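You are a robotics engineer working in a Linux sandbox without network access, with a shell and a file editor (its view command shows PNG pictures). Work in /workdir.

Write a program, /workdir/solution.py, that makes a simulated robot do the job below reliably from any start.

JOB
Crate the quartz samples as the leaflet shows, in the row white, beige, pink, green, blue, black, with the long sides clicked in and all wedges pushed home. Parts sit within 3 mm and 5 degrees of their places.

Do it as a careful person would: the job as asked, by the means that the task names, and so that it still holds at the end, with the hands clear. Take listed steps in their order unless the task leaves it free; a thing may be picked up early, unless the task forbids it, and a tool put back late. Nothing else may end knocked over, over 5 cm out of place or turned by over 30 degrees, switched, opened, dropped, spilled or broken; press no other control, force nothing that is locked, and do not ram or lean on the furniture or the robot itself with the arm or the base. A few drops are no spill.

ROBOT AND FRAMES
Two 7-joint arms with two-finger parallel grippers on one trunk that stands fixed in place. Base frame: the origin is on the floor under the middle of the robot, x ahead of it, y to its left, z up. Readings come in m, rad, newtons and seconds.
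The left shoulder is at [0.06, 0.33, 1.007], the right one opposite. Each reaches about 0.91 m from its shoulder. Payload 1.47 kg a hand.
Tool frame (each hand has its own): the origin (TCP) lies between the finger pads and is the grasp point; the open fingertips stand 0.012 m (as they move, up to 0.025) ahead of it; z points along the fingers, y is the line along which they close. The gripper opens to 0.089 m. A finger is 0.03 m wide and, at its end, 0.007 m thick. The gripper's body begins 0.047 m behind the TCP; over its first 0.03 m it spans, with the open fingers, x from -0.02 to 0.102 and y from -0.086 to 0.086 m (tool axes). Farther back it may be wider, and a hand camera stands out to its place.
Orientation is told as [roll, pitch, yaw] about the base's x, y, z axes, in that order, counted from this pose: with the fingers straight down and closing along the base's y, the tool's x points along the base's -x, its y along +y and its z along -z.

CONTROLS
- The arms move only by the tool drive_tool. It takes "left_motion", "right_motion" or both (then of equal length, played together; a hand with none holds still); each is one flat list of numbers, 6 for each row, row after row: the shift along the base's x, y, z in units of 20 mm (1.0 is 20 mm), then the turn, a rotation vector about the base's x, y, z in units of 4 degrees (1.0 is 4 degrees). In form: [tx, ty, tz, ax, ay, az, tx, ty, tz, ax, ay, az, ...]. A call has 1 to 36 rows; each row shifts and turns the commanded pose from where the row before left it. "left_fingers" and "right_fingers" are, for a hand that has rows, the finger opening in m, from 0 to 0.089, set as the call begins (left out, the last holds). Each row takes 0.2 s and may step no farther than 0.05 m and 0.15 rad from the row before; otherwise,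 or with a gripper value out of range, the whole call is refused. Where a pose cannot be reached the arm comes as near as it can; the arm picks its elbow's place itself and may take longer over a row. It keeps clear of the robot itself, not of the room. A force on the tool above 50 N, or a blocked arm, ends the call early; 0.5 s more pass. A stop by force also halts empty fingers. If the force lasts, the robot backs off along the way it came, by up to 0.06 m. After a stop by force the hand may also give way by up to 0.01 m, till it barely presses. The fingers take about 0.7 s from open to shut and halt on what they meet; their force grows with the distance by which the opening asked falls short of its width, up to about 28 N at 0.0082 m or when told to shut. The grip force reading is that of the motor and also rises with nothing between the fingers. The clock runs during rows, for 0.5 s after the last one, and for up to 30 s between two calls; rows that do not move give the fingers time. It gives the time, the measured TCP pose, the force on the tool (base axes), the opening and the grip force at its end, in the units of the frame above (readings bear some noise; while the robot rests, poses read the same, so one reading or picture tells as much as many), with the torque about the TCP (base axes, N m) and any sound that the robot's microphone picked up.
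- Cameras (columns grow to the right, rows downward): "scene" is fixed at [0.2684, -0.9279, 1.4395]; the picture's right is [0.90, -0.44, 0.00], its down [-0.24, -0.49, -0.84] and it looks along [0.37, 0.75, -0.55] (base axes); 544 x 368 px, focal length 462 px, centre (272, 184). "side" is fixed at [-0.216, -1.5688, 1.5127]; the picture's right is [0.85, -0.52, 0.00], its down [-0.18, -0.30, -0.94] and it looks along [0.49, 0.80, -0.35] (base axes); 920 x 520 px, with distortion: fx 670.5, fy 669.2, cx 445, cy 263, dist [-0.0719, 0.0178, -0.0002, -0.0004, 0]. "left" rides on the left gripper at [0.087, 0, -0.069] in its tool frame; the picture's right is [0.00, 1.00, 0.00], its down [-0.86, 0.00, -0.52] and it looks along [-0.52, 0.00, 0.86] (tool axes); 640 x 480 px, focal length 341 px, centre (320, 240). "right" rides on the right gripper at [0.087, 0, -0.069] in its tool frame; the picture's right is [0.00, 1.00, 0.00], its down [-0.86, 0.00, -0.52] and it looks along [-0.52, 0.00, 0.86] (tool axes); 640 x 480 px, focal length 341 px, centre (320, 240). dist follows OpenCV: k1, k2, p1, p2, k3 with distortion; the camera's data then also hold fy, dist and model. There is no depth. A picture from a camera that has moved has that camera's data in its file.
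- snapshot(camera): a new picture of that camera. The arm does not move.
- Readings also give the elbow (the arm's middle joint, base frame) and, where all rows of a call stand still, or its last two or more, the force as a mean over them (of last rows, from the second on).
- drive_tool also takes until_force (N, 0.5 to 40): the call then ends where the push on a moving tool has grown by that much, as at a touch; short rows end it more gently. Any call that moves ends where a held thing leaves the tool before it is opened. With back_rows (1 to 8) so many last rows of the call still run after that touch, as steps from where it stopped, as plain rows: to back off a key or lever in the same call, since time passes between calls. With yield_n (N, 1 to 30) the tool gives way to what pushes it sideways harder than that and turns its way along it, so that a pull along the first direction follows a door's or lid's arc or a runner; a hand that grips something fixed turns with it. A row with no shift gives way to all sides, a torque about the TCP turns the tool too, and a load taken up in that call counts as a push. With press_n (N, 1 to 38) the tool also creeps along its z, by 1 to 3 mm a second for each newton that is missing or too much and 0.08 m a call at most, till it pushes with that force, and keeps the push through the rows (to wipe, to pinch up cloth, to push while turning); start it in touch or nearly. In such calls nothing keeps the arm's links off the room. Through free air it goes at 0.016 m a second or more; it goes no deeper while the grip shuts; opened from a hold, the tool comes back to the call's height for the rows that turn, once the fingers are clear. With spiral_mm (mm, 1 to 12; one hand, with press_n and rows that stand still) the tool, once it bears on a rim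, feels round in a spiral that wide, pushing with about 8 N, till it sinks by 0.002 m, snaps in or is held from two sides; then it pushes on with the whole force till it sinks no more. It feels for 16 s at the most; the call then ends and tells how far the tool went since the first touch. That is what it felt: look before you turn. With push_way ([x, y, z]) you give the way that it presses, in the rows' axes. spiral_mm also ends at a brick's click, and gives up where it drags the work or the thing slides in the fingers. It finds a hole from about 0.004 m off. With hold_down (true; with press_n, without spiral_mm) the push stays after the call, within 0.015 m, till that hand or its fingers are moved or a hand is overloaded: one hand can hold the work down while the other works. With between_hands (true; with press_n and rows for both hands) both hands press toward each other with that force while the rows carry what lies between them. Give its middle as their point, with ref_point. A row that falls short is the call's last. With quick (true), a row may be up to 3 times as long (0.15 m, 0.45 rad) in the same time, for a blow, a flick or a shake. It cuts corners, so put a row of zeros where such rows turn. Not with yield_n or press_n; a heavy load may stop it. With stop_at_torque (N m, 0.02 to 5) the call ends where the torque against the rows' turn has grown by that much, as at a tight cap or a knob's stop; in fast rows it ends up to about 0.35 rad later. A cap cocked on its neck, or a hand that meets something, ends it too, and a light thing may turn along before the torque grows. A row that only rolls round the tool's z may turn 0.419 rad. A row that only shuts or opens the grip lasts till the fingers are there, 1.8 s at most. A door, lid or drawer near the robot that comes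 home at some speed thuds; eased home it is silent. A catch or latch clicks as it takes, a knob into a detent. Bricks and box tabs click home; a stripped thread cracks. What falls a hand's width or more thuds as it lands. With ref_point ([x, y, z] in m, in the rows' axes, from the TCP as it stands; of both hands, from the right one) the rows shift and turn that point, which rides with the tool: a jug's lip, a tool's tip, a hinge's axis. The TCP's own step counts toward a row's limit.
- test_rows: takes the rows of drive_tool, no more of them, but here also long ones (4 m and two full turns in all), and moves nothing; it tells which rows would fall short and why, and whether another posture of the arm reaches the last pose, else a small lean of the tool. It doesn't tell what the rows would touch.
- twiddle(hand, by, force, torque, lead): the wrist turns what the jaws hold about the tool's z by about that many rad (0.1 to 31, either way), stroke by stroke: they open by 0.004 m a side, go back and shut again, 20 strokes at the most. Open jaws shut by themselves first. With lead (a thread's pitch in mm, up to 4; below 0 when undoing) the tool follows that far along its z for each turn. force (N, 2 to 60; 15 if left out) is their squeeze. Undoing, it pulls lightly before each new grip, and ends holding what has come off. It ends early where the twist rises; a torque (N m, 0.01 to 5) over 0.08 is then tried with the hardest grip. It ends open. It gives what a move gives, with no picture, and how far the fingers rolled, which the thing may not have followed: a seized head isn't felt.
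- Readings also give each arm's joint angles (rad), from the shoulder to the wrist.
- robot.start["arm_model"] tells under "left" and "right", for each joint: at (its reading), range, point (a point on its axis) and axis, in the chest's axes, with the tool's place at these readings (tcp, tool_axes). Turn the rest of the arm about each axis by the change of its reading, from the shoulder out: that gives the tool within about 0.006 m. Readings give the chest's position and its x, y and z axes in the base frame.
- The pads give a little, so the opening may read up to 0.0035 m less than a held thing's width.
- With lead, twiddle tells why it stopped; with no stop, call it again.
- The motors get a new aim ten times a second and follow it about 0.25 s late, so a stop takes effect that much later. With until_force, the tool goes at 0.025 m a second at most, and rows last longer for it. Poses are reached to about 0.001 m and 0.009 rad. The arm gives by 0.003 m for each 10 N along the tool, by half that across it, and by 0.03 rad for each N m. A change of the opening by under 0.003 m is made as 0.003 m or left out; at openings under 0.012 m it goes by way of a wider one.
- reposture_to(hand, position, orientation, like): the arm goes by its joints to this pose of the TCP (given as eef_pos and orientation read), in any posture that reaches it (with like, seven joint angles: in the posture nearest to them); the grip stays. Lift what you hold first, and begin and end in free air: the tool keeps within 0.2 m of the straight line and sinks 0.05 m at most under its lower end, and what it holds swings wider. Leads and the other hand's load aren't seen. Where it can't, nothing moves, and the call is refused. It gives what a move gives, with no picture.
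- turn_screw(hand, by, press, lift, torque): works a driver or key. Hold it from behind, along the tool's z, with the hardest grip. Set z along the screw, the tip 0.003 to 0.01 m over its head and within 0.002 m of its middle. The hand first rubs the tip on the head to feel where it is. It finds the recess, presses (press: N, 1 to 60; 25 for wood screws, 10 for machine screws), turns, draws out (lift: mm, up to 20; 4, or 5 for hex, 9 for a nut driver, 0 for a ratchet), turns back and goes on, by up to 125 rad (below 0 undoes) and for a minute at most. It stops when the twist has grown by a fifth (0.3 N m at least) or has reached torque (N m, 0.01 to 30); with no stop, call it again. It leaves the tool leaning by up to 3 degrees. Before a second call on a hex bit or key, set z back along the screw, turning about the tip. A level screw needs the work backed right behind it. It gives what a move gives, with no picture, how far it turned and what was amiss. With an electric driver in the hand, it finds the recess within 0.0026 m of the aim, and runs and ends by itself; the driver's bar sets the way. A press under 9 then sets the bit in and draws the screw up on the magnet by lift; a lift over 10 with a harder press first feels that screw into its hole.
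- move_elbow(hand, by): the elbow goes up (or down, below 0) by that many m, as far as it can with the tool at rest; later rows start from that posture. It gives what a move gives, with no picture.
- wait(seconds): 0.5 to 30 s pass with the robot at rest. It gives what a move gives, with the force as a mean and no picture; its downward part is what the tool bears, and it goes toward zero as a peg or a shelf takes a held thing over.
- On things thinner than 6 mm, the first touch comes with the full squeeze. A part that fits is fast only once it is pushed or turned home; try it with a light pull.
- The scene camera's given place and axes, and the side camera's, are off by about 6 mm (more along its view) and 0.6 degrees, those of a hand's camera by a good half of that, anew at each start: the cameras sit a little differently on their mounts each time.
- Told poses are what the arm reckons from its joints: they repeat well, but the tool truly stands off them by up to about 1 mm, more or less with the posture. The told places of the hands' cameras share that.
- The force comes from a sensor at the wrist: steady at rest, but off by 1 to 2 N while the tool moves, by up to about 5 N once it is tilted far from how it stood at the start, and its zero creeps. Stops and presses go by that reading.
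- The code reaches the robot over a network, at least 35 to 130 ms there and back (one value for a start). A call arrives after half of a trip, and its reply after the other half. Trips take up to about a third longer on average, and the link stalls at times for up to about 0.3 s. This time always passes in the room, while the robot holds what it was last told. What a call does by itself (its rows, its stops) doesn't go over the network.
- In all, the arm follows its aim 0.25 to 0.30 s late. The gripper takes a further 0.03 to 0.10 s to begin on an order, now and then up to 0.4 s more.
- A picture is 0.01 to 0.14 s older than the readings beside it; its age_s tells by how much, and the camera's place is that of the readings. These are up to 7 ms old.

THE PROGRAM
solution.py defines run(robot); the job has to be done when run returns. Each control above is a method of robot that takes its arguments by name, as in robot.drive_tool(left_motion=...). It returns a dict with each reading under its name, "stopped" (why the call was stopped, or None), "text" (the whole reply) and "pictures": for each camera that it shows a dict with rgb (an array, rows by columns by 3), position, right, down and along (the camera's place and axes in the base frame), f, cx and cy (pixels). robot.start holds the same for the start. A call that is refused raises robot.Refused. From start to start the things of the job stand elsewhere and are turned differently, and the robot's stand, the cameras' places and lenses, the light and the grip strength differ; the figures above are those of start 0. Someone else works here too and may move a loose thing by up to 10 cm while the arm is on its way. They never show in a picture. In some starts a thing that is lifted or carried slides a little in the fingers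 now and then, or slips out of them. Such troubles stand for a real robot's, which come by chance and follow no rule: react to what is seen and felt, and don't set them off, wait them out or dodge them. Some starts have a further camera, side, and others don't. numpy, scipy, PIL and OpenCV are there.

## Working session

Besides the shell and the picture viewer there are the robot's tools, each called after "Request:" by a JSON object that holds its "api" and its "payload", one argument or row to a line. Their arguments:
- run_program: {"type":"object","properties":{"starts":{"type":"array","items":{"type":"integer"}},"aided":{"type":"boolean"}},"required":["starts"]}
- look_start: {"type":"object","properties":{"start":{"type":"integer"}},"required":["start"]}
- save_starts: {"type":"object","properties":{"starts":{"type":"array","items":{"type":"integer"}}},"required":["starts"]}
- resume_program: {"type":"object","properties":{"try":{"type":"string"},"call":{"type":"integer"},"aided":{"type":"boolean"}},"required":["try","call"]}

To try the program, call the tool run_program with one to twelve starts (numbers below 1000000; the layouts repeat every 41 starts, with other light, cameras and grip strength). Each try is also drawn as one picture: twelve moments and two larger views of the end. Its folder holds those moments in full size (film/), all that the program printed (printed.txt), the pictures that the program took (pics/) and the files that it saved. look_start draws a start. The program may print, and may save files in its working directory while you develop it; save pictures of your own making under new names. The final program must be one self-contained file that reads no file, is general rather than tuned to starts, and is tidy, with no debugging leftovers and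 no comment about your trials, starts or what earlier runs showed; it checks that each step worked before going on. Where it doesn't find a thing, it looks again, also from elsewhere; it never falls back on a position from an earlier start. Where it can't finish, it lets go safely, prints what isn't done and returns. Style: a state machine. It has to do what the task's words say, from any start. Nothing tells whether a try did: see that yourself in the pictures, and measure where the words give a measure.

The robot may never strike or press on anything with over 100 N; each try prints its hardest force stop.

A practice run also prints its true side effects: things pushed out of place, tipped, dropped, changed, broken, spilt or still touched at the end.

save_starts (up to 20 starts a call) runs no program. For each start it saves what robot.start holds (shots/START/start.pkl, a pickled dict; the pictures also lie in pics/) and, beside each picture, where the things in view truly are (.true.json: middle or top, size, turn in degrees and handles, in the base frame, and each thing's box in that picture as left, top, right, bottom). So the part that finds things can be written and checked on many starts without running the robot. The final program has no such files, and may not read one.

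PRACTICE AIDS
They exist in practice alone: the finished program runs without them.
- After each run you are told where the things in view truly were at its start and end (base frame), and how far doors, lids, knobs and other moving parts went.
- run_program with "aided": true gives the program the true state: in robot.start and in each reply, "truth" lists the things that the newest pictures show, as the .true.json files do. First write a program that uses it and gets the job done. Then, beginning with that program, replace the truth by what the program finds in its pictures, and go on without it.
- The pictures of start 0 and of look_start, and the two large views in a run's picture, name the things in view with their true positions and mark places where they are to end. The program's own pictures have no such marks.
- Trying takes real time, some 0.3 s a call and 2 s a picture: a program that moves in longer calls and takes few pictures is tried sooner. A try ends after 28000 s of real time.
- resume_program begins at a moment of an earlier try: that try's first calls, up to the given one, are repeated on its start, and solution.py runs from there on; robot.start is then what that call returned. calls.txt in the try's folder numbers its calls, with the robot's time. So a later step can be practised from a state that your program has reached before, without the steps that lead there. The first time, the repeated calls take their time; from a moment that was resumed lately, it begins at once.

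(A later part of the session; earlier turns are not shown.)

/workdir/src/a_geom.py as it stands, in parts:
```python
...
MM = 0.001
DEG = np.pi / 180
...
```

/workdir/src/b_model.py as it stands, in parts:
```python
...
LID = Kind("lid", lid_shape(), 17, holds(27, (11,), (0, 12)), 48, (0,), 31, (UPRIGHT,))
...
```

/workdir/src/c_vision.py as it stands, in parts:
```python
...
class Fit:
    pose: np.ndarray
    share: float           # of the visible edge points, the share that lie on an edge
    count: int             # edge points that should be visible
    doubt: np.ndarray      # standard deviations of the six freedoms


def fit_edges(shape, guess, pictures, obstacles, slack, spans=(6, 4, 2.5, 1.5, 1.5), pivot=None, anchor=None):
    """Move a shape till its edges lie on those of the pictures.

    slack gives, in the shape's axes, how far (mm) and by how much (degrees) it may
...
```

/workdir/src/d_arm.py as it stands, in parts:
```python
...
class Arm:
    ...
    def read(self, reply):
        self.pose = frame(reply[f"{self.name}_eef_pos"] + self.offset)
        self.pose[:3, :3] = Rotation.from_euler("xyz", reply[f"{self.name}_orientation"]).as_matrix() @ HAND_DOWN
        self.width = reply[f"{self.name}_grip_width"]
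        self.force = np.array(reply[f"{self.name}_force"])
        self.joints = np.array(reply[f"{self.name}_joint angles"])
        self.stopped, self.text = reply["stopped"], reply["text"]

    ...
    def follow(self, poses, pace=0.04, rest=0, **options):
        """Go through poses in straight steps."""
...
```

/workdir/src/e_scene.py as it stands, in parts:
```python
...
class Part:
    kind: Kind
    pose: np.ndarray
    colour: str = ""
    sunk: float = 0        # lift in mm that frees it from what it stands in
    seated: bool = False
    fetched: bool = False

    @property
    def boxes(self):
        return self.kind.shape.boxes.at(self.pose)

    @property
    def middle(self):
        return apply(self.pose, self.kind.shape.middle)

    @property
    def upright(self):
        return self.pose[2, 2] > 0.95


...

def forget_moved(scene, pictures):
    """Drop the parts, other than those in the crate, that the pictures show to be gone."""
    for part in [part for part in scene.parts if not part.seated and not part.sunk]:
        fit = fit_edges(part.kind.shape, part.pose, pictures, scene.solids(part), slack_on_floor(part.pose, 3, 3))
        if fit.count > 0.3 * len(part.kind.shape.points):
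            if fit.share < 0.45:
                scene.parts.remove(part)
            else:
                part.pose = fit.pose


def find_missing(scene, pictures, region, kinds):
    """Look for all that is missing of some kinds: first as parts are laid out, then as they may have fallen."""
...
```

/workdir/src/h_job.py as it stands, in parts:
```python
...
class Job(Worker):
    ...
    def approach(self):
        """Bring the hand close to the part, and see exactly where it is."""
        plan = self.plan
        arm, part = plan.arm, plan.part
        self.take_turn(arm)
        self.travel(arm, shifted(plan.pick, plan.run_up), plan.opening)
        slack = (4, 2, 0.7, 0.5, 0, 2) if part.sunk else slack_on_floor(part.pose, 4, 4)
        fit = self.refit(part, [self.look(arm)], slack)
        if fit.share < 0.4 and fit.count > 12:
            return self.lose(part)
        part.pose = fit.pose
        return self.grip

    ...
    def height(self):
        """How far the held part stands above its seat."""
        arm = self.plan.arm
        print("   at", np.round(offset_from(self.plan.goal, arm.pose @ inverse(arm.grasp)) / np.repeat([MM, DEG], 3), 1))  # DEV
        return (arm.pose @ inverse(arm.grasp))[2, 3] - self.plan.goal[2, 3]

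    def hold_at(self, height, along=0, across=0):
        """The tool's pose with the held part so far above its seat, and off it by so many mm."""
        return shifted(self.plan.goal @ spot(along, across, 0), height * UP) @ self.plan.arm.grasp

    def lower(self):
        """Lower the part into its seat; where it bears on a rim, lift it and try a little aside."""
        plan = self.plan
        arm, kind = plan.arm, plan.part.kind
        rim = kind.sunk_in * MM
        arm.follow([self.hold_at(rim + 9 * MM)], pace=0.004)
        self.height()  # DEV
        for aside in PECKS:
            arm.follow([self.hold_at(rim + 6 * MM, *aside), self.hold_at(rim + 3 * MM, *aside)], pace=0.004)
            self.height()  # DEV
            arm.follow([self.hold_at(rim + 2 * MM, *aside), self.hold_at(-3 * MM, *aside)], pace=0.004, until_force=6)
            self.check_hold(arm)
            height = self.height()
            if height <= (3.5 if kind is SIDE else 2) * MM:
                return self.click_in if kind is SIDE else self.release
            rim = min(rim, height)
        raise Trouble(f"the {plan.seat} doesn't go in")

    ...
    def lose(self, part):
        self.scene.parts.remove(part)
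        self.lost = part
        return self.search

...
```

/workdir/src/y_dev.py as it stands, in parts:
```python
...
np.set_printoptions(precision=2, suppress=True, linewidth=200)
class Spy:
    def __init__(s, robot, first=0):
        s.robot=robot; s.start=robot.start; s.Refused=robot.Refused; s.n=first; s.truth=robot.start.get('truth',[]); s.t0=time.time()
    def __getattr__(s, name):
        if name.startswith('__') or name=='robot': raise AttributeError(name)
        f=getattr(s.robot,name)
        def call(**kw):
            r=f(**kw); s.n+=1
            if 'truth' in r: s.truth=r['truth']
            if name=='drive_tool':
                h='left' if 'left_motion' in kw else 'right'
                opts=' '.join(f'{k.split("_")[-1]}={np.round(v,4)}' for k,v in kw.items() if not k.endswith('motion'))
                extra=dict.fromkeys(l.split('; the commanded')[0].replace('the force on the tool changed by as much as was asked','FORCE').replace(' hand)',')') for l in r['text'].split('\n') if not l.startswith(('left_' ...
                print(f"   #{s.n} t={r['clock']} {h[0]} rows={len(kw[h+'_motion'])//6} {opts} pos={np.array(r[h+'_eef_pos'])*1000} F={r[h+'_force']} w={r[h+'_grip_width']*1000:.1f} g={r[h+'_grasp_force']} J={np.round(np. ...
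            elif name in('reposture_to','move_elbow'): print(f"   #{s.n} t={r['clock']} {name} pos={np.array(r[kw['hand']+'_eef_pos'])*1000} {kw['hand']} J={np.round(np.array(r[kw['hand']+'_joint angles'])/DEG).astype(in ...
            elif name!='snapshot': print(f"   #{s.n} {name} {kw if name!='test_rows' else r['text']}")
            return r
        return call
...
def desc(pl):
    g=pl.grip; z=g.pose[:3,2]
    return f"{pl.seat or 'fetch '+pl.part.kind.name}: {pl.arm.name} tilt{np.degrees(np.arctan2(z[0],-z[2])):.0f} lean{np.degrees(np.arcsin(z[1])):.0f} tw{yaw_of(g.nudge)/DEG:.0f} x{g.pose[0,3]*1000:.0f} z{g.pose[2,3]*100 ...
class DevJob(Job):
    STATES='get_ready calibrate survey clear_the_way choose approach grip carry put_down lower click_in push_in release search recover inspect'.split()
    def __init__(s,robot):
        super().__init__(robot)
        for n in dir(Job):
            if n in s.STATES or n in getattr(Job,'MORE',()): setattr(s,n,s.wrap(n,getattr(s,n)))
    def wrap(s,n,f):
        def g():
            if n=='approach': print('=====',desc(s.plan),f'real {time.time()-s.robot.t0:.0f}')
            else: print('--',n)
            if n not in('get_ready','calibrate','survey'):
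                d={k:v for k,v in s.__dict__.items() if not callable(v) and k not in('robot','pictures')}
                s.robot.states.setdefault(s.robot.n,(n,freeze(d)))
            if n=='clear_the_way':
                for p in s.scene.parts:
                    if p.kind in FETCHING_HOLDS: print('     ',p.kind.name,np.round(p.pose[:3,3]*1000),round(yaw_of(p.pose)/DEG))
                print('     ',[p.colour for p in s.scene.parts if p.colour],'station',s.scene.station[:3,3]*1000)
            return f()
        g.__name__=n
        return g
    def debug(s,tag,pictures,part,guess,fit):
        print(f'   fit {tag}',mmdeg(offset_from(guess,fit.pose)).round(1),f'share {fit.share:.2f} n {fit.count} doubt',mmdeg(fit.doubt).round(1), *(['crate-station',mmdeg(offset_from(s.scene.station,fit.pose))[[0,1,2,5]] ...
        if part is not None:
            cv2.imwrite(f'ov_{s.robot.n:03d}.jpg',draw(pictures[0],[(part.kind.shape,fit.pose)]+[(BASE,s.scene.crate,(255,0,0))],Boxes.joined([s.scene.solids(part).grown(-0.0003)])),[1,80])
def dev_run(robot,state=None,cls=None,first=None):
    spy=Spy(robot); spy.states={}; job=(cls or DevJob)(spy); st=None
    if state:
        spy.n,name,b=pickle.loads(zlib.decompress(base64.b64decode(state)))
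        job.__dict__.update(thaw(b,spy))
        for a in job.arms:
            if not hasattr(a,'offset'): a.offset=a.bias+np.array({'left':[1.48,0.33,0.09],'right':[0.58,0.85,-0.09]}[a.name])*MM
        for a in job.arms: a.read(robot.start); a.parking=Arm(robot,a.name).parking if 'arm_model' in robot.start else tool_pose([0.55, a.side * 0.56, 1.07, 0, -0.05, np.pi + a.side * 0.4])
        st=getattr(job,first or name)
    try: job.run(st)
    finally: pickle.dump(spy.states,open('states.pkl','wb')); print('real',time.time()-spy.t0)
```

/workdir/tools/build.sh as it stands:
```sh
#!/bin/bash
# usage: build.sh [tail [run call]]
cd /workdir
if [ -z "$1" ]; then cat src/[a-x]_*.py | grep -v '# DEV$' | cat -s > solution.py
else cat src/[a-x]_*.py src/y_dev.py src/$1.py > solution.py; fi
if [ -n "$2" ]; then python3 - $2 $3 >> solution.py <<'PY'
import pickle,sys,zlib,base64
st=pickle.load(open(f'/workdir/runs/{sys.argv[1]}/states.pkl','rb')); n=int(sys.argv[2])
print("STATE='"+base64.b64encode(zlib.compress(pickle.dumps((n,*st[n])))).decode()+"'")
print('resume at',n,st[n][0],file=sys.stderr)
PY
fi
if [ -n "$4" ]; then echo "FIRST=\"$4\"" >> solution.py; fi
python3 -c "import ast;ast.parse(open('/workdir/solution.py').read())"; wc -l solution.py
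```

```bash
cd /workdir; sed -e 's/ J=\[[^]]*\]//' -e 's/stopped in row//' runs/016_start3/printed.txt | cut -c1-150 | grep -v '^-- ' | head -260
```

```text
===== far long side: left tilt24 lean0 tw0 x-6 z128 open33 cost1.1 real 1
   #164 t=351.0 r rows=18  pos=[ 548.4 -561.8 1069.9] F=[-0.1, -0.1, -0.4] w=17.5 g=0.1 
   #165 t=351.9 move_elbow pos=[ 550.6  559.1 1070.9] left None
   #166 t=354.6 l rows=10 fingers=0.033 pos=[571.1 374.9 929.3] F=[0.7, 0.5, 0.8] w=32.4 g=0.1 
   fit part [-0.7  0.6  0.1  0.1 -0.  -0.1] share 0.77 n 160 doubt [0.1 0.2 0.2 0.2 0.  0.1]
   #168 t=356.3 l rows=3  pos=[582.4 375.5 901.7] F=[0.5, 0.6, 0.8] w=32.4 g=0.0 
   #169 t=358.1 l rows=6 force=4 pos=[594.7 375.1 874.7] F=[0.6, 0.4, 0.7] w=32.4 g=0.0 
   #170 t=359.8 l rows=3 fingers=0.0 pos=[594.8 374.9 874.7] F=[0.5, 0.8, 0.8] w=9.2 g=28.4 
   #171 t=361.3 l rows=4  pos=[594.7 375.3 903.1] F=[0.5, 0.5, -0.6] w=9.2 g=28.0 
   #172 t=362.3 move_elbow pos=[594.6 375.4 902.8] left None
   #173 t=370.8 l rows=36  pos=[687.8  61.8 929.9] F=[0.4, 0.8, -1.2] w=8.8 g=28.1 
   #174 t=372.7 l rows=6  pos=[681.1  25.9 918.1] F=[0.0, 0.6, -1.2] w=8.8 g=27.7 
   fit part [ 5.3 -0.1 -2.4  0.  -2.1 -0.1] share 0.58 n 64 doubt [0.1 0.1 0.8 0.3 0.3 0.1]
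   fit part [ 0.  -0.2 -0.  -0.   0.  -0.1] share 0.52 n 66 doubt [0.1 0.1 0.2 0.1 0.1 0.1]
   fit crate [-0.5 -0.1 -0.3  0.   0.   0.1] share 0.64 n 194 doubt [0.2 0.1 0.3 0.  0.  0.1] crate-station [ 0.6  2.4  0.1 -0.3]
   #176 t=374.0 l rows=2  pos=[679.8  27.3 913.4] F=[0.3, 0.7, -1.3] w=8.8 g=27.7 
   at [-0.  -0.3 19.7 -0.   0.1 -0. ]
   #177 t=375.0 l rows=2  pos=[680.2  28.  908.1] F=[0.2, 0.7, -1.2] w=8.8 g=27.5 
   at [-0.7  0.1 14.4 -0.   0.1 -0. ]
   #178 t=377.2 l rows=6 force=6 pos=[680.3  27.5 894.9] F=[-0.9, 1.3, 0.3] w=8.8 g=28.2  6 (left): FORCE
   at [-0.5  0.4  1.2  0.1  0.2 -0. ]
   #179 t=379.1 l rows=6 n=16 n=2 way=[ 0  0 -1] pos=[680.   27.7 894.4] F=[-1.7, 0.5, 13.1] w=9.2 g=28.1 
   at [-0.   0.7  0.7  0.4 -0.1 -0. ]
   #180 t=380.9 l rows=6 n=24 n=2 way=[ 0  0 -1] pos=[679.4  27.8 893.2] F=[-1.3, 1.7, 20.5] w=9.2 g=27.7 heard: snap
   at [ 1.   0.3 -0.4  0.5 -0.6  0. ]
   #181 t=382.4 l rows=4 n=2 n=2 way=[ 0  0 -1] pos=[679.4  27.8 893.2] F=[3.2, -0.2, 2.8] w=8.8 g=28.1 
   at [ 1.  -0.1 -0.4  0.3 -0.6  0.1]
   #182 t=384.7 l rows=3 fingers=0.015 pos=[679.4  27.8 893.2] F=[-0.1, 0.7, 0.3] w=15.6 g=0.1 
   #183 t=386.6 l rows=6  pos=[677.   53.2 945.7] F=[0.0, 0.4, 0.2] w=15.6 g=0.1 
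   fit crate [-0.2  0.1 -0.4 -0.  -0.   0.1] share 0.60 n 356 doubt [0.1 0.1 0.2 0.  0.  0.1] crate-station [ 0.4  2.5 -0.3 -0.2]
   fit part [ 1.3  0.   1.5  0.2 -0.5 -0.1] share 0.67 n 140 doubt [0.1 0.3 0.3 0.3 0.2 0.1]
===== near long side: left tilt-8 lean0 tw0 x-8 z126 open33 cost0.6 real 44
   #185 t=388.2 move_elbow pos=[676.9  52.9 945.3] left None
   #186 t=393.5 l rows=23 fingers=0.033 pos=[602.1 419.9 931.8] F=[0.0, 0.7, 0.7] w=32.4 g=0.0 
   fit part [-1.   0.2  0.3 -0.1  0.  -0. ] share 0.71 n 120 doubt [0.2 0.2 0.3 0.2 0.  0.1]
   #188 t=395.1 l rows=4  pos=[595.6 419.9 902.6] F=[0.0, 0.6, 0.8] w=32.4 g=0.0 
   #189 t=397.0 l rows=6 force=4 pos=[592.2 420.2 873.3] F=[0.0, 0.7, 1.0] w=32.4 g=0.1 
   #190 t=398.7 l rows=3 fingers=0.0 pos=[592.2 420.1 873.5] F=[0.3, 0.8, 0.8] w=9.2 g=28.4 
   #191 t=400.1 l rows=4  pos=[591.9 420.3 901.6] F=[0.1, 0.6, -0.8] w=8.8 g=28.5 
   #192 t=401.4 move_elbow pos=[592.6 420.1 901.3] left None
   #193 t=409.6 l rows=36  pos=[572.1  31.1 916.1] F=[0.2, 0.9, -0.7] w=8.8 g=27.7 
   #194 t=410.7 l rows=2  pos=[572.   31.1 915.6] F=[0.1, 0.7, -0.6] w=8.8 g=27.5 
   fit part [-1.2 -0.  -0.5  0.   0.3 -0.1] share 0.64 n 62 doubt [0.2 0.1 0.2 0.3 0.2 0.1]
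   fit part [-0.1 -0.  -0.1  0.  -0.  -0. ] share 0.60 n 62 doubt [0.1 0.1 0.1 0.1 0.1 0.1]
   fit crate [-0.   0.3  0.4  0.  -0.   0. ] share 0.62 n 198 doubt [0.2 0.2 0.1 0.  0.  0.1] crate-station [ 0.4  2.8  0.1 -0.2]
   #196 t=411.8 l rows=1  pos=[573.2  30.9 913.1] F=[-0.1, 0.6, -0.8] w=8.8 g=28.2 
   at [-0.4  0.8 20.8  0.2  0.   0.1]
   #197 t=412.9 l rows=2  pos=[572.8  30.7 905.7] F=[0.2, 0.7, -0.5] w=8.8 g=28.2 
   at [-0.2  0.4 13.4  0.2  0.   0.1]
   #198 t=415.1 l rows=6 force=6 pos=[573.  30. 894.] F=[-0.1, 0.8, 1.1] w=8.8 g=28.3  6 (left): FORCE
   at [ 0.5 -0.   1.7 -0.1  0.   0. ]
   #199 t=416.9 l rows=6 n=16 n=2 way=[ 0  0 -1] pos=[573.1  30.  893.8] F=[-2.0, 1.4, 13.3] w=8.8 g=27.5 
   at [0.5 0.3 1.5 0.  0.  0. ]
   #200 t=418.8 l rows=6 n=24 n=2 way=[ 0  0 -1] pos=[572.7  30.3 892.5] F=[-1.7, 1.9, 21.1] w=8.8 g=28.0 heard: snap
   at [ 0.3 -0.1  0.2  0.  -0.   0. ]
   #201 t=420.3 l rows=4 n=2 n=2 way=[ 0  0 -1] pos=[572.6  30.3 892.5] F=[3.9, -2.0, 0.9] w=8.8 g=28.0 
   at [ 0.3 -0.2  0.2  0.  -0.   0. ]
   #202 t=422.2 l rows=3 fingers=0.015 pos=[572.6  30.3 892.5] F=[0.1, 0.5, 0.8] w=15.6 g=0.1 
   #203 t=423.9 l rows=5  pos=[571.4  22.6 949.9] F=[0.0, 0.6, 0.5] w=15.6 g=0.1 
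   fit crate [ 0.1 -0.3  0.2 -0.  -0.  -0. ] share 0.65 n 359 doubt [0.1 0.1 0.1 0.  0.  0. ] crate-station [ 0.4  2.4  0.3 -0.2]
   fit part [-0.4 -0.1 -0.6 -0.   0.1 -0. ] share 0.69 n 118 doubt [0.4 0.3 0.5 0.2 0.2 0.1]
===== right end: left tilt16 lean0 tw0 x-4 z116 open33 cost1.4 real 83
   #205 t=430.1 l rows=25 fingers=0.033 pos=[668.1 329.8 920.5] F=[0.4, 0.4, 0.7] w=32.4 g=0.0 
   fit part [-1.   0.4 -0.3 -0.   0.  -0. ] share 0.73 n 123 doubt [0.2 0.4 0.3 0.4 0.  0.1]
   #207 t=431.6 l rows=3  pos=[675.9 330.2 891.9] F=[0.5, 0.3, 1.1] w=32.4 g=0.0 
   #208 t=433.7 l rows=7 force=4 pos=[684.7 329.8 862.2] F=[0.6, 0.6, 1.0] w=32.4 g=0.1 
   #209 t=435.5 l rows=3 fingers=0.0 pos=[684.5 329.8 862.7] F=[0.5, 0.6, 0.8] w=8.8 g=27.2 
   #210 t=437.0 l rows=4  pos=[684.7 329.5 890.7] F=[0.6, 0.3, 0.1] w=8.8 g=28.0 
   #211 t=438.1 move_elbow pos=[684.4 329.9 890.3] left None
   #212 t=444.3 l rows=27  pos=[ 622.   -83.2 1010.3] F=[0.3, 0.4, 0.1] w=8.8 g=28.1 
   fit part [-3.3  0.2 -0.9  0.1  2.  -0. ] share 0.64 n 75 doubt [0.2 0.2 0.2 0.4 0.5 0.1]
   fit part [-0.2  0.1 -0.1  0.   0.   0.1] share 0.61 n 73 doubt [0.1 0.1 0.2 0.1 0.1 0.1]
   fit crate [-0.3 -0.2 -0.4 -0.  -0.  -0. ] share 0.68 n 521 doubt [0.1 0.1 0.2 0.  0.  0. ] crate-station [ 0.1  2.2 -0.1 -0.2]
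   #214 t=445.6 l rows=2  pos=[ 622.4  -82.2 1006.9] F=[0.4, 0.3, 0.2] w=8.8 g=27.8 
   at [  0.4   0.9 113.8   0.2   0.    0.1]
   #215 t=446.7 l rows=2  pos=[621.2 -83.  999.4] F=[0.4, 0.6, 0.3] w=8.8 g=28.1 
   at [ -1.4  -0.9 106.3  -0.3   0.3   0.1]
   #216 t=451.0 l rows=29 force=6 pos=[622.  -82.8 942.8] F=[-0.2, 0.2, 0.8] w=9.2 g=28.2  18 (left): FORCE
   at [ 0.4 -0.2 49.7  0.  -0.2 -0.4]
   #217 t=452.3 l rows=3  pos=[622.2 -81.4 946.1] F=[0.5, 0.1, 0.5] w=9.2 g=28.1 
   at [-0.2  1.5 53.   0.1  0.2  0.2]
   #218 t=456.0 l rows=15 force=6 pos=[621.9 -82.4 892.6] F=[-0.1, -1.0, 3.7] w=8.8 g=28.2 
   at [ 0.6 -0.2 -0.5 -0.2 -0.3  0.1]
   #219 t=457.8 l rows=3 fingers=0.015 pos=[621.9 -82.4 892.6] F=[0.5, 0.3, 0.9] w=15.2 g=0.1 
   #220 t=459.7 l rows=5  pos=[605.  -81.7 947.4] F=[0.3, 0.5, 0.8] w=15.2 g=0.1 
   fit crate [-0.1 -0.1  0.3 -0.  -0.   0.1] share 0.59 n 541 doubt [0.1 0.1 0.1 0.  0.  0. ] crate-station [ 0.   2.1  0.3 -0.1]
   fit part [ 0.2 -0.1 -0.1 -0.1 -0.  -0.1] share 0.76 n 123 doubt [0.3 0.6 0.4 0.7 0.5 0.1]
===== left end: left tilt0 lean0 tw0 x0 z114 open33 cost0.7 real 120
   #222 t=465.1 l rows=22 fingers=0.033 pos=[512.6 330.3 920.6] F=[0.1, 0.5, 0.8] w=33.1 g=0.1 
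   fit part [-0.8  0.5  0.1 -0.  -0.  -0.1] share 0.75 n 128 doubt [0.2 0.4 0.3 0.4 0.  0.1]
   #224 t=466.7 l rows=4  pos=[512.5 330.  889.7] F=[0.0, 0.4, 1.0] w=33.1 g=0.0 
   #225 t=468.6 l rows=6 force=4 pos=[512.5 330.2 860.7] F=[0.0, 0.4, 1.0] w=33.1 g=0.0 
   #226 t=470.3 l rows=3 fingers=0.0 pos=[512.5 330.2 860.7] F=[0.2, 0.5, 0.9] w=9.2 g=28.0 
   #227 t=471.7 l rows=4  pos=[512.9 330.4 889.2] F=[0.1, 0.3, 0.0] w=8.8 g=28.0 
   #228 t=472.7 move_elbow pos=[512.9 330.4 888.9] left None
   #229 t=476.9 l rows=17  pos=[ 626.2  126.4 1007.7] F=[-0.2, 0.6, 0.1] w=8.8 g=28.2 
   fit part [ 0.1 -0.3 -0.1  0.  -0.1 -0.2] share 0.56 n 74 doubt [0.1 0.2 0.3 0.5 0.2 0.2]
   fit part [-0.  -0.1 -0.1 -0.  -0.  -0.1] share 0.52 n 70 doubt [0.1 0.1 0.1 0.1 0.1 0.2]
   fit crate [ 0.   0.  -0.3 -0.  -0.  -0.1] share 0.64 n 607 doubt [0.1 0.1 0.1 0.  0.  0. ] crate-station [ 0.1  2.1 -0.1 -0.2]
   #231 t=478.2 l rows=2  pos=[ 627.   126.4 1003.8] F=[0.2, 0.4, 0.0] w=8.8 g=27.8 
   at [ -0.2  -0.  113.1  -0.    0.3   0.4]
   #232 t=479.2 l rows=2  pos=[626.7 126.2 997.9] F=[-0.1, 0.6, -0.1] w=8.8 g=28.4 
   at [  0.7  -0.5 107.2  -0.1  -0.3  -0.1]
   #233 t=486.0 l rows=29 force=6 pos=[626.8 126.  890.8] F=[-0.1, 0.8, 1.0] w=8.8 g=28.3  29 (left): FORCE
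   at [ 0.   0.6  0.1  0.5  0.1 -0.1]
   #234 t=487.5 l rows=3 fingers=0.015 pos=[625.7 126.3 891. ] F=[0.2, 0.5, 0.6] w=15.2 g=0.0 
   #235 t=489.4 l rows=6  pos=[626.3 126.7 951.6] F=[0.0, 0.5, 0.7] w=15.2 g=0.0 
   fit crate [-0.5 -0.  -0.1 -0.  -0.  -0.1] share 0.58 n 562 doubt [0.1 0.1 0.1 0.  0.  0. ] crate-station [-0.4  2.1 -0.1 -0.3]
   fit part [ 0.3 -0.6  0.1 -0.3 -0.1  0.1] share 0.74 n 124 doubt [0.3 0.8 0.4 0.9 0.3 0.1]
===== far batten: left tilt-16 lean0 tw0 x-16 z30 open36 cost1.4 real 149
   #237 t=494.0 l rows=15 fingers=0.036 pos=[757.9 266.1 825.8] F=[0.3, 0.4, 0.6] w=36.4 g=0.0 
   fit part [ 0.4 -0.4  0.2 -0.  -0.1 -0. ] share 0.96 n 50 doubt [0.4 0.1 0.4 0.5 0.4 0.1]
   #239 t=495.6 l rows=4  pos=[765.8 267.4 798.8] F=[0.6, 0.6, 0.6] w=36.4 g=0.0 
   #240 t=497.7 l rows=7 force=4 pos=[774.7 267.6 769. ] F=[0.2, 0.7, 0.8] w=36.4 g=0.0 
   #241 t=499.4 l rows=3 fingers=0.0 pos=[774.5 267.8 769.3] F=[-0.2, 0.5, 1.9] w=12.0 g=28.5 
   #242 t=500.2 l rows=1  pos=[774.2 267.8 774.1] F=[0.6, 0.5, 0.3] w=12.0 g=28.1 
   #243 t=507.4 l rows=32  pos=[650.6   4.8 923.5] F=[0.1, 0.4, 0.1] w=12.0 g=28.1 
   fit part [-0.5 -0.  -0.6  0.  -0.1 -0.2] share 0.87 n 23 doubt [1.3 0.2 1.9 0.5 1.8 0.1]
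   fit part [-0.2  0.1  0.   0.   0.  -0.1] share 0.82 n 21 doubt [0.1 0.1 0.2 0.1 0.1 0.1]
   fit crate [ 1.   0.5  0.1 -0.  -0.   0. ] share 0.60 n 509 doubt [0.1 0.  0.1 0.  0.  0. ] crate-station [ 0.6  2.6 -0.1 -0.2]
   #245 t=508.6 l rows=2  pos=[652.1   5.7 919.2] F=[0.3, 0.5, 0.2] w=12.0 g=27.7 
   at [-0.3  0.  24.  -0.2  0.3 -0.1]
   #246 t=509.7 l rows=2  pos=[652.6   6.5 912.9] F=[0.0, 0.6, 0.0] w=12.0 g=28.0 
   at [ 0.8 -0.3 17.9  0.2 -0.2 -0.1]
   #247 t=511.8 l rows=7 force=6 pos=[652.1   4.7 893.9] F=[0.3, 0.2, 1.8] w=12.0 g=27.9 
   at [-1.  -0.1 -1.1 -0.4 -0.2 -0.1]
   #248 t=513.3 l rows=3 fingers=0.018 pos=[652.    5.  892.7] F=[0.0, 0.6, 0.2] w=18.5 g=0.1 
   #249 t=515.2 l rows=6  pos=[652.9  21.6 950.5] F=[0.2, 0.7, 0.7] w=18.5 g=0.0 
   fit crate [-0.2 -0.1  0.   0.  -0.   0. ] share 0.60 n 569 doubt [0.1 0.1 0.1 0.  0.  0. ] crate-station [ 0.4  2.5 -0.  -0.2]
   fit part [-0.5  0.  -0.7 -0.   0.1 -0.3] share 0.79 n 50 doubt [0.7 0.3 1.  1.9 0.8 0.1]
===== near batten: left tilt8 lean0 tw0 x-2 z28 open36 cost0.8 real 177
   #251 t=521.4 l rows=25 fingers=0.036 pos=[653.6 224.8 827.7] F=[0.1, 0.5, 0.7] w=36.4 g=0.0 
   fit part [-0.   5.1 -0.1 -0.   0.  -0.5] share 0.61 n 41 doubt [4.  0.2 0.7 0.5 0.5 0.2]
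   #253 t=523.1 l rows=4  pos=[648.5 222.3 796.9] F=[0.2, 0.4, 0.7] w=36.4 g=0.0 
   #254 t=525.0 l rows=6 force=4 pos=[644.6 223.9 768.9] F=[0.1, 0.4, 0.7] w=36.4 g=0.1 
   #255 t=526.7 l rows=3 fingers=0.0 pos=[644.5 224.  768.8] F=[0.1, 0.4, 0.6] w=12.0 g=28.0 
   #256 t=527.5 l rows=1  pos=[644.3 223.7 774.7] F=[0.2, 0.4, 0.6] w=12.0 g=28.0 
   #257 t=535.3 l rows=35  pos=[600.3  24.7 922.4] F=[0.2, 0.4, 0.1] w=12.0 g=28.1 
   fit part [ 0.1  0.1 -0.3  0.  -0.3 -0. ] share 0.24 n 25 doubt [4.  0.3 2.4 0.5 3.1 0.3]
   fit part [ 0.   0.1 -0.   0.  -0.   0. ] share 0.25 n 26 doubt [0.4 0.2 0.2 0.1 0.1 0.1]
   fit crate [-0.2 -0.4  0.3 -0.  -0.  -0.1] share 0.53 n 294 doubt [0.1 0.1 0.1 0.  0.  0. ] crate-station [ 0.2  2.1  0.3 -0.3]
   #259 t=536.4 l rows=1  pos=[600.1  23.6 919.2] F=[0.5, 0.2, 0.5] w=12.0 g=27.9 
   at [ 0.4  0.1 24.4  0.  -0.1  0.4]
   #260 t=537.5 l rows=2  pos=[599.5  24.  912.5] F=[0.2, 0.5, 0.1] w=12.0 g=28.0 
   at [-0.  -0.6 17.6 -0.1  0.  -0.2]
   #261 t=539.5 l rows=7 force=6 pos=[600.6  23.9 894.3] F=[-0.7, 1.8, 3.9] w=12.0 g=27.9 
   at [ 0.4  0.6 -0.5 -0.  -0.7 -0.2]
   #262 t=541.0 l rows=3 fingers=0.018 pos=[600.5  24.6 891.9] F=[1.0, 0.4, 0.0] w=17.9 g=0.0 
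   #263 t=542.8 l rows=5  pos=[600.2  31.8 952.3] F=[0.2, 0.2, 0.6] w=18.5 g=0.1 
   fit crate [ 0.3 -0.3 -0.4  0.  -0.   0. ] share 0.61 n 372 doubt [0.1 0.1 0.1 0.  0.  0. ] crate-station [ 0.5  1.8 -0.1 -0.3]
   fit part [ 0.   0.4  1.2 -0.  -0.1 -0.3] share 0.55 n 43 doubt [3.  0.3 2.  2.  1.  0.2]
===== lid: right tilt-8 lean0 tw0 x2 z37 open41 cost0.4 real 210
   #265 t=544.2 move_elbow pos=[600.3  31.7 952. ] left None
   #266 t=548.6 l rows=18  pos=[ 548.3  559.4 1068.6] F=[0.3, 0.4, 0.6] w=18.5 g=0.1 
   #267 t=551.4 r rows=11 fingers=0.041 pos=[ 587.6 -431.2  836.6] F=[-0.1, -0.3, -0.1] w=40.4 g=0.1 
   fit part [-0.6  0.1  0.7 -0.3  0.  -0.3] share 0.66 n 198 doubt [0.1 0.1 0.1 0.1 0.1 0.1]
   #269 t=552.9 r rows=3  pos=[ 590.7 -435.1  807.6] F=[0.5, -0.2, 0.0] w=40.4 g=0.1 
   #270 t=555.0 r rows=7 force=4 pos=[ 594.1 -437.1  777.1] F=[0.2, -0.1, -0.2] w=40.4 g=0.1 
   #271 t=556.7 r rows=3 fingers=0.0 pos=[ 594.3 -436.8  777.4] F=[0.9, -0.6, 0.0] w=17.9 g=27.6 
   #272 t=557.6 r rows=1  pos=[ 593.6 -436.7  782.4] F=[0.2, -0.3, -2.9] w=17.9 g=27.5 
   #273 t=565.4 r rows=35  pos=[625.8  18.4 962.2] F=[0.2, 0.0, -2.4] w=17.9 g=28.1 
   fit part [ 0.4  0.2  0.2  0.  -0.1 -0.3] share 0.55 n 147 doubt [0.1 0.1 0.1 0.1 0.1 0.1]
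   fit part [ 0.4  0.2  0.   0.  -0.  -0.2] share 0.54 n 148 doubt [0.1 0.1 0.1 0.1 0.1 0.1]
   fit crate [0. 0. 0. 0. 0. 0.] share 0.00 n 0 doubt [1.5 1.5 0.7 0.  0.  0.7] crate-station [ 0.5  1.8 -0.1 -0.3]
   #275 t=566.7 r rows=2  pos=[624.9  18.8 956.3] F=[0.3, -0.2, -2.8] w=17.9 g=27.2 
   at [-0.1 -0.3 39.3  0.   0.2 -0.2]
   #276 t=567.8 r rows=2  pos=[625.6  18.5 951.5] F=[0.1, -0.2, -2.6] w=17.9 g=28.1 
   at [ 0.6  0.3 34.4 -0.1 -0.4 -0.2]
   #277 t=570.9 r rows=11 force=6 pos=[625.7  18.8 920.1] F=[1.4, -0.1, -1.2] w=17.9 g=28.0  11 (right): FORCE
   at [ 0.2  0.4  3.  -0.1 -0.3  0.3]
   #278 t=572.2 r rows=3  pos=[625.7  18.8 922.5] F=[0.2, -0.3, -2.4] w=17.9 g=27.6 
   at [-0.3  0.5  5.5  0.   0.5  0.2]
   #279 t=573.9 r rows=4 force=6 pos=[625.8  18.9 920.1] F=[-0.2, -0.5, -2.4] w=17.9 g=27.8  4 (right): FORCE
   at [ 0.2  0.6  3.   0.  -0.4 -0.4]
   #280 t=575.2 r rows=3  pos=[625.3  18.8 923.4] F=[3.0, -0.5, -2.3] w=17.9 g=28.5 
   at [-0.2  0.3  6.4  0.3  0.4 -0.1]
   #281 t=577.0 r rows=4 force=6 pos=[625.3  18.7 920.2] F=[3.6, -0.1, -2.2] w=17.9 g=28.1  4 (right): FORCE
   at [ 0.3  0.2  3.1  0.1 -0.3 -0.1]
   #282 t=578.2 r rows=3  pos=[624.9  17.6 922.6] F=[5.6, 0.6, -3.2] w=17.9 g=28.4 
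   at [ 1.  -0.4  5.6 -0.1  0.4 -0.1]
   #283 t=579.9 r rows=4 force=6 pos=[624.9  18.3 919.9] F=[3.8, 0.2, -1.9] w=17.9 g=27.8  4 (right): FORCE
   at [ 0.6 -0.4  2.8 -0.1 -0.2 -0.1]
   #284 t=581.2 r rows=3  pos=[625.3  19.1 923.2] F=[1.7, -2.0, -1.7] w=17.9 g=28.2 
   at [-0.5 -0.1  6.2 -0.2  0.3  0. ]
   #285 t=582.5 r rows=3 force=6 pos=[624.9  19.3 920.1] F=[1.7, -1.2, -2.7] w=17.9 g=27.2  3 (right): FORCE
   at [-0.3 -0.4  3.  -0.1 -0.3 -0.1]
   #286 t=583.9 r rows=3  pos=[625.4  18.9 923.6] F=[0.4, -1.1, -2.5] w=17.9 g=27.6 
   at [-0.2  0.3  6.6  0.1  0.1  0.3]
   #287 t=585.3 r rows=3 force=6 pos=[625.8  18.8 920.2] F=[0.4, 0.1, -1.7] w=17.9 g=28.1  3 (right): FORCE
   at [ 0.1  0.6  3.2  0.  -0.1 -0.1]
   #288 t=586.6 r rows=3  pos=[625.2  18.5 923.2] F=[2.5, -0.5, -2.1] w=17.9 g=28.2 
   at [ 0.2 -0.1  6.2 -0.1  0.2 -0.1]
   #289 t=588.1 r rows=3 force=6 pos=[624.8  19.1 919.9] F=[4.1, 0.3, -1.7] w=17.9 g=28.4  3 (right): FORCE
   at [-0.3 -0.3  2.9  0.1 -0.  -0. ]
   #290 t=589.4 r rows=3  pos=[624.6  18.5 922.7] F=[5.4, -0.1, -3.0] w=17.9 g=27.8 
   at [ 0.2 -0.4  5.7  0.3  0.2 -0.1]
   #291 t=590.9 r rows=3 force=6 pos=[624.9  18.3 920. ] F=[4.3, 0.4, -1.9] w=17.9 g=27.9  3 (right): FORCE
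   at [ 0.5 -0.3  3.   0.  -0.  -0. ]
   #292 t=592.1 r rows=3  pos=[625.   18.8 922.7] F=[2.6, -1.3, -2.1] w=17.9 g=27.9 
   at [ 0.1 -0.4  5.7 -0.4 -0.1 -0.1]
   #293 t=593.6 r rows=3 force=6 pos=[625.2  19.4 920. ] F=[-1.1, -2.9, -1.5] w=17.9 g=28.2  3 (right): FORCE
   at [-0.6 -0.2  3.  -0.2 -0.   0. ]
Trouble in lower: the lid doesn't go in
   #294 t=595.5 r rows=6  pos=[625.5  19.7 960.6] F=[0.1, -0.1, -3.0] w=17.9 g=27.6 
   #295 t=596.8 r rows=3  pos=[625.1  19.1 961. ] F=[0.4, -0.3, -2.8] w=17.9 g=27.4 
   fit part [ 0.2 -0.1  0.1  0.1 -1.1 -0.1] share 0.59 n 149 doubt [0.1 0.1 0.1 0.1 0.1 0.1]
   fit part [-0.1  0.1  0.   0.  -0.  -0. ] share 0.40 n 148 doubt [0.1 0.1 0.1 0.1 0.1 0.1]
   fit crate [-0.8 -0.   0.1  0.  -0.   0.2] share 0.26 n 9 doubt [0.7 1.1 0.7 0.  0.  0.6] crate-station [-0.4  1.8  0.  -0.1]
   #297 t=597.9 r rows=1  pos=[625.4  18.9 956.7] F=[0.4, -0.1, -2.5] w=17.9 g=27.8 
   at [-0.1 -0.  39.6 -0.2 -0.   0.1]
   #298 t=599.0 r rows=2  pos=[625.2  18.1 951.3] F=[0.6, -0.3, -2.8] w=17.9 g=28.1 
   at [ 0.5  0.2 34.2  0.3  0.3 -0.3]
   #299 t=602.0 r rows=11 force=6 pos=[625.5  19.1 920. ] F=[0.3, -0.6, -2.2] w=17.9 g=28.4  11 (right): FORCE
   at [-0.3  0.1  2.9 -0.2 -0.   0.1]
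   #300 t=603.3 r rows=3  pos=[625.7  19.3 923.1] F=[0.4, -0.1, -2.7] w=17.9 g=27.7 
   at [-0.4  0.5  6.   0.1 -0.3  0.2]
   #301 t=604.9 r rows=3 force=6 pos=[625.5  19.  920.2] F=[0.0, 0.0, -2.1] w=17.9 g=28.0  3 (right): FORCE
   at [-0.1  0.2  3.1 -0.1 -0.1 -0.1]
   #302 t=606.1 r rows=3  pos=[624.8  18.2 922.9] F=[0.4, 0.0, -2.7] w=17.9 g=27.5 
   at [ 0.3 -0.4  5.8  0.   0.4 -0. ]
   #303 t=607.8 r rows=3 force=6 pos=[625.   18.9 920. ] F=[0.4, -0.4, -2.1] w=17.9 g=27.8  3 (right): FORCE
   at [-0.  -0.3  2.9 -0.1 -0.1  0. ]
   #304 t=609.1 r rows=3  pos=[624.8  17.8 923.8] F=[1.3, 1.7, -2.2] w=17.9 g=27.7 
   at [ 0.9 -0.4  6.7  0.   0.1  0. ]
   #305 t=610.6 r rows=3 force=6 pos=[624.9  18.1 920. ] F=[0.4, 0.5, -1.7] w=17.9 g=27.7  3 (right): FORCE
   at [ 0.8 -0.4  2.9 -0.1 -0.1  0. ]
   #306 t=612.0 r rows=3  pos=[625.8  19.2 922.7] F=[0.1, -0.9, -2.8] w=17.9 g=27.9 
   at [-0.3  0.5  5.6 -0.1 -0.1  0. ]
   #307 t=613.5 r rows=3 force=6 pos=[624.9  19.3 920. ] F=[0.3, -0.5, -2.6] w=17.9 g=28.7  3 (right): FORCE
   at [-0.4 -0.3  2.9  0.  -0.1 -0. ]
   #308 t=614.8 r rows=3  pos=[625.5  18.3 923.2] F=[0.6, -0.2, -2.7] w=17.9 g=27.7 
   at [0.2 0.4 6.1 0.1 0.5 0. ]
   #309 t=616.3 r rows=3 force=6 pos=[626.6  18.4 920. ] F=[0.2, -0.4, -2.3] w=17.9 g=27.7  3 (right): FORCE
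   at [ 0.5  1.3  2.9 -0.1 -0.1 -0.1]
   #310 t=617.6 r rows=3  pos=[624.7  19.1 923.6] F=[3.1, 0.6, -2.4] w=17.9 g=27.6 
   at [-0.3 -0.4  6.5  0.1 -0.   0. ]
   #311 t=619.1 r rows=3 force=6 pos=[624.8  19.5 920.1] F=[1.3, -0.2, -2.0] w=17.9 g=27.6  3 (right): FORCE
   at [-0.6 -0.4  3.   0.  -0.1  0. ]
   #312 t=620.4 r rows=3  pos=[624.6  18.2 922.9] F=[3.1, -0.1, -3.0] w=17.9 g=27.7 
   at [ 0.7 -0.5  5.8  0.1 -0.1  0. ]
   #313 t=621.9 r rows=3 force=6 pos=[624.6  18.2 919.8] F=[3.7, 0.2, -1.9] w=17.9 g=28.0  3 (right): FORCE
   at [ 0.5 -0.6  2.7  0.1  0.1 -0.1]
   #314 t=623.2 r rows=3  pos=[625.   19.1 923.1] F=[1.5, -0.5, -2.7] w=17.9 g=27.7 
   at [-0.5 -0.4  6.  -0.2  0.2 -0. ]
   #315 t=624.7 r rows=3 force=6 pos=[625.6  19.2 919.9] F=[0.3, -1.1, -2.0] w=17.9 g=28.1  3 (right): FORCE
   at [-0.5  0.3  2.8 -0.1  0.1 -0. ]
Trouble in lower: the lid doesn't go in
   #316 t=626.6 r rows=6  pos=[625.4  19.9 961.4] F=[0.1, -0.2, -3.1] w=17.9 g=27.3 
   #317 t=627.8 r rows=3  pos=[625.2  18.8 961.5] F=[0.2, -0.2, -2.9] w=17.9 g=27.8 
   fit part [ 0.4 -0.1  0.2 -0.1 -1.3  0. ] share 0.58 n 149 doubt [0.1 0.1 0.1 0.1 0.1 0.1]
   fit part [ 0.   0.3 -0.   0.  -0.   0. ] share 0.41 n 151 doubt [0.1 0.1 0.1 0.1 0.1 0.1]
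   fit crate [0. 0. 0. 0. 0. 0.] share 0.00 n 0 doubt [1.5 1.5 0.7 0.  0.  0.7] crate-station [ 0.5  1.8 -0.1 -0.3]
   #319 t=629.1 r rows=2  pos=[625.   18.2 956.4] F=[0.2, -0.3, -2.7] w=17.9 g=27.6 
   at [ 0.9  0.2 39.2  0.2 -0.6  0. ]
   #320 t=630.2 r rows=2  pos=[624.6  19.4 951.6] F=[0.2, 0.0, -2.6] w=17.9 g=27.7 
   at [-0.6 -0.1 34.4  0.2 -0.  -0. ]
   #321 t=633.3 r rows=11 force=6 pos=[625.6  18.6 919.8] F=[0.3, -0.3, -2.1] w=17.9 g=27.6  11 (right): FORCE
   at [ 0.1  0.6  2.6 -0.2  0.1  0. ]
   #322 t=634.6 r rows=3  pos=[625.6  18.6 922.2] F=[-0.1, -0.2, -2.8] w=17.9 g=28.2 
   at [ 0.1  0.6  5.  -0.2  0.1  0. ]
```

```bash
cd /workdir; python3 - <<'EOF'
def sub(f,a,b):
    s=open(f).read(); assert s.count(a)==1,(f,a,s.count(a)); open(f,'w').write(s.replace(a,b))
sub('src/c_vision.py','''    doubt: np.ndarray      # standard deviations of the six freedoms
''','''    doubt: np.ndarray      # standard deviations of the six freedoms

    def is_sure(self, share=0.45):
        """Whether enough edges match, and some of them fix the shape along its length."""
        return self.share > share and self.doubt[0] < 1.2 * MM
''')
sub('src/e_scene.py','''    fetched: bool = False
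''','''    fetched: bool = False
    sought: bool = False   # found again a moment ago
''')
sub('src/h_job.py','''        if fit.share < 0.4 and fit.count > 12:
            return self.lose(part)
        part.pose = fit.pose
''','''        if not fit.is_sure(0.4 if part.sunk or part.kind is LID else 0.7) and (fit.share < 0.4 or not part.sought):
            return self.lose(part)
        part.pose, part.sought = fit.pose, False
''')
sub('src/h_job.py','''        forget_moved(scene, pictures)
        find_missing(scene, pictures, region, kinds)
''','''        forget_moved(scene, pictures)
        known = list(scene.parts)
        find_missing(scene, pictures, region, kinds)
        for part in scene.parts:
            part.sought = part.sought or part not in known
''')
sub('src/h_job.py','''        arm.follow([self.hold_at(rim + 9 * MM)], pace=0.004)
        self.height()  # DEV
''','''        arm.follow([self.hold_at(rim + 9 * MM)], pace=0.004)
''')
sub('src/h_job.py','''            self.height()  # DEV
''','')
s=open('src/y_dev.py').read()
a=s.index("                print(f\"   #{s.n} t="); b=s.index("            elif name!='snapshot'")
s=s[:a]+'''                line=f"   #{s.n} t={r['clock']:.0f} {h[0]}{len(kw[h+'_motion'])//6} {opts} {np.round(np.array(r[h+'_eef_pos'])*1000,1)} F={r[h+'_force']} w={r[h+'_grip_width']*1000:.1f} "+' | '.join(extra).replace('stopped in ','').replace(f'({h})','')
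                s.log.write(line+f" g={r[h+'_grasp_force']} T={r[h+'_torque']} J={np.round(np.array(r[h+'_joint angles'])/DEG).astype(int)}\\n")
                if 'press_n' in kw or any('FORCE' not in e for e in extra): print(line)
            elif name in('reposture_to','move_elbow'): s.log.write(f"   #{s.n} t={r['clock']} {name} pos={np.array(r[kw['hand']+'_eef_pos'])*1000} {kw['hand']} J={np.round(np.array(r[kw['hand']+'_joint angles'])/DEG).astype(int)} {r['stopped']}\\n")
'''+s[b:]
s=s.replace("s.t0=time.time()","s.t0=time.time(); s.log=LOG")
s=s.replace("class Spy:","""LOG=None
_print=print
def print(*a,**k):
    t=' '.join(map(str,a))
    if LOG: LOG.write(t+'\\n'); LOG.flush()
    if not t.startswith(('   fit','-- ','      ','   stand','   at','   found')): _print(t)
class Spy:""")
s=s.replace("    spy=Spy(robot); spy.states","    global LOG; LOG=open('log.txt','w')\n    spy=Spy(robot); spy.states")
s=s.replace("print('=====',desc(s.plan),f'real {time.time()-s.robot.t0:.0f}')","print(f'== #{s.robot.n}',desc(s.plan))").replace("else: print('--',n)","else: print('--',n,s.robot.n)")
s=s.replace("STATES='get_ready calibrate survey clear_the_way choose approach grip carry put_down lower click_in push_in release search recover inspect'.split()","STATES='get_ready calibrate survey clear_the_way choose approach grip carry look_across put_down lower click_in push_in push_home release check search recover inspect finish'.split()")
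open('src/y_dev.py','w').write(s)
EOF
tools/build.sh z_run 016_start3 250
```

```text
1901 solution.pyresume at 250 choose
```

Request:
{"api": "resume_program", "payload": {
  "try": "016_start3",
  "call": 250
}}

```text
start 3: the program ran to its end; ended at 770 s after 124 calls; force stops 0; side effects: none; picture: runs/017_start3/film.png
truly, at the start (base frame, m): notched comb middle [0.45, 0.02, 0.766], turned -90.0 degrees; short crate end middle [0.512, 0.33, 0.798], turned 0.0 degrees; padded batten middle [0.787, 0.077, 0.747], turned -88.0 degrees; notched comb middle [0.494, 0.02, 0.766], turned -90.0 degrees; short crate end middle [0.688, 0.33, 0.798], turned 0.0 degrees; padded batten middle [0.644, 0.23, 0.747], turned -25.0 degrees; white quartz sample middle [0.625, -0.195, 0.786], turned -90.0 degrees; beige quartz sample middle [0.475, -0.195, 0.786], turned -90.0 degrees; pink quartz sample middle [0.725, -0.195, 0.786], turned -90.0 degrees; green quartz sample middle [0.525, -0.195, 0.786], turned -90.0 degrees; blue quartz sample middle [0.675, -0.195, 0.786], turned -90.0 degrees; black quartz sample middle [0.575, -0.195, 0.786], turned -90.0 degrees; slotted crate lid middle [0.597, -0.437, 0.753], turned 137.0 degrees; red crate wedge middle [0.725, 0.499, 0.75], turned -68.0 degrees; red crate wedge middle [0.494, 0.165, 0.75], turned 14.0 degrees; red crate wedge middle [0.417, -0.043, 0.75], turned -9.0 degrees
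truly, at the end (base frame, m): notched comb middle [0.59, 0.024, 0.785], turned -91.0 degrees; short crate end middle [0.619, 0.128, 0.828], turned -1.0 degrees; padded batten middle [0.642, 0.022, 0.872], turned -92.0 degrees; notched comb middle [0.642, 0.023, 0.785], turned 89.0 degrees; short crate end middle [0.614, -0.081, 0.828], turned -2.0 degrees; padded batten middle [0.59, 0.025, 0.872], turned 89.0 degrees; white quartz sample middle [0.619, 0.106, 0.824], turned 178.0 degrees; beige quartz sample middle [0.618, 0.073, 0.824], turned -2.0 degrees; pink quartz sample middle [0.616, 0.04, 0.824], turned 178.0 degrees; green quartz sample middle [0.616, 0.007, 0.824], turned 178.0 degrees; blue quartz sample middle [0.615, -0.026, 0.824], turned -1.0 degrees; black quartz sample middle [0.615, -0.059, 0.824], turned -2.0 degrees; slotted crate lid middle [0.617, 0.023, 0.894], turned -91.0 degrees; red crate wedge middle [0.55, 0.077, 0.915], turned -90.0 degrees; red crate wedge middle [0.71, -0.025, 0.75], turned 128.0 degrees; red crate wedge middle [0.549, -0.03, 0.916], turned -91.0 degrees
== #250 near batten: left tilt8 lean0 tw0 x-2 z28 open36 cost0.8
== #258 near batten: left tilt8 lean0 tw0 x-2 z28 open36 cost0.8
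== #272 lid: right tilt-8 lean0 tw0 x2 z37 open41 cost0.4
== #287 far right wedge: right tilt-16 lean0 tw0 x-3 z29 open42 cost1.9
   #299 t=626 r5 n=8 way=[-1.  0. -0.] [697.3 -35.2 919. ] F=[7.6, 0.9, -4.5] w=17.9 
   #300 t=628 r5 n=14 way=[-1.  0. -0.] [691.3 -39.7 919.1] F=[8.5, -2.8, -4.4] w=17.9 
   #301 t=629 r5 n=20 way=[-1.  0. -0.] [677.1 -41.  919.3] F=[8.0, -4.2, -3.9] w=17.9 
   #302 t=631 r4 n=1 way=[-1.  0. -0.] [677.3 -40.8 919.2] F=[0.2, -6.9, -1.7] w=17.9 
== #305 far left wedge: left tilt-16 lean0 tw0 x-3 z35 open42 cost1.7
   #319 t=666 l5 n=8 way=[-1.  0. -0.] [717.4  76.7 926.7] F=[7.8, -0.8, -0.8] w=17.9 
   #320 t=667 l5 n=14 way=[-1.  0. -0.] [713.6  78.7 927.7] F=[9.9, 0.7, 0.1] w=17.9 
   #321 t=669 l5 n=20 way=[-1.  0. -0.] [703.   79.9 928.2] F=[8.8, 2.0, 1.4] w=17.9 
   #322 t=670 l4 n=1 way=[-1.  0. -0.] [701.2  76.3 926. ] F=[0.7, 0.0, 1.0] w=17.9 
   #323 t=672 l3 fingers=0.024 [701.4  76.3 926.2] F=[0.6, 0.0, 1.0] w=24.1 heard: thud
== #325 near right wedge: right tilt8 lean0 tw0 x-9 z28 open42 cost0.4
Trouble in carry: the arm fell short
   #339 t=702 r5 n=8 way=[ 1. -0.  0.] [515.  -32.8 917.5] F=[-6.8, -2.4, 2.6] w=17.9 
   #340 t=704 r5 n=14 way=[ 1. -0.  0.] [519.  -32.3 917.4] F=[-11.1, -2.4, 3.8] w=17.9 
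   #341 t=706 r5 n=20 way=[ 1. -0.  0.] [530.5 -32.5 918.7] F=[-12.5, -4.3, 5.7] w=17.9 
   #342 t=707 r4 n=1 way=[ 1. -0.  0.] [530.9 -33.3 918.3] F=[-0.6, -0.5, 1.5] w=17.9 
== #345 near left wedge: left tilt8 lean0 tw0 x-9 z28 open42 cost0.5
Trouble in carry: the arm fell short
   #361 t=740 l5 n=8 way=[ 1. -0.  0.] [520.1  77.3 916.1] F=[-6.7, 1.1, 3.6] w=17.9 
   #362 t=742 l5 n=14 way=[ 1. -0.  0.] [523.3  77.2 916.7] F=[-11.2, 2.2, 6.2] w=17.9 
   #363 t=743 l5 n=20 way=[ 1. -0.  0.] [535.9  77.1 917.8] F=[-5.7, 1.4, 5.7] w=17.9 
   #364 t=745 l4 n=1 way=[ 1. -0.  0.] [535.9  77.1 917.8] F=[-1.0, -0.6, 4.2] w=17.9 
The samples are crated.
real 276.66480827331543
```

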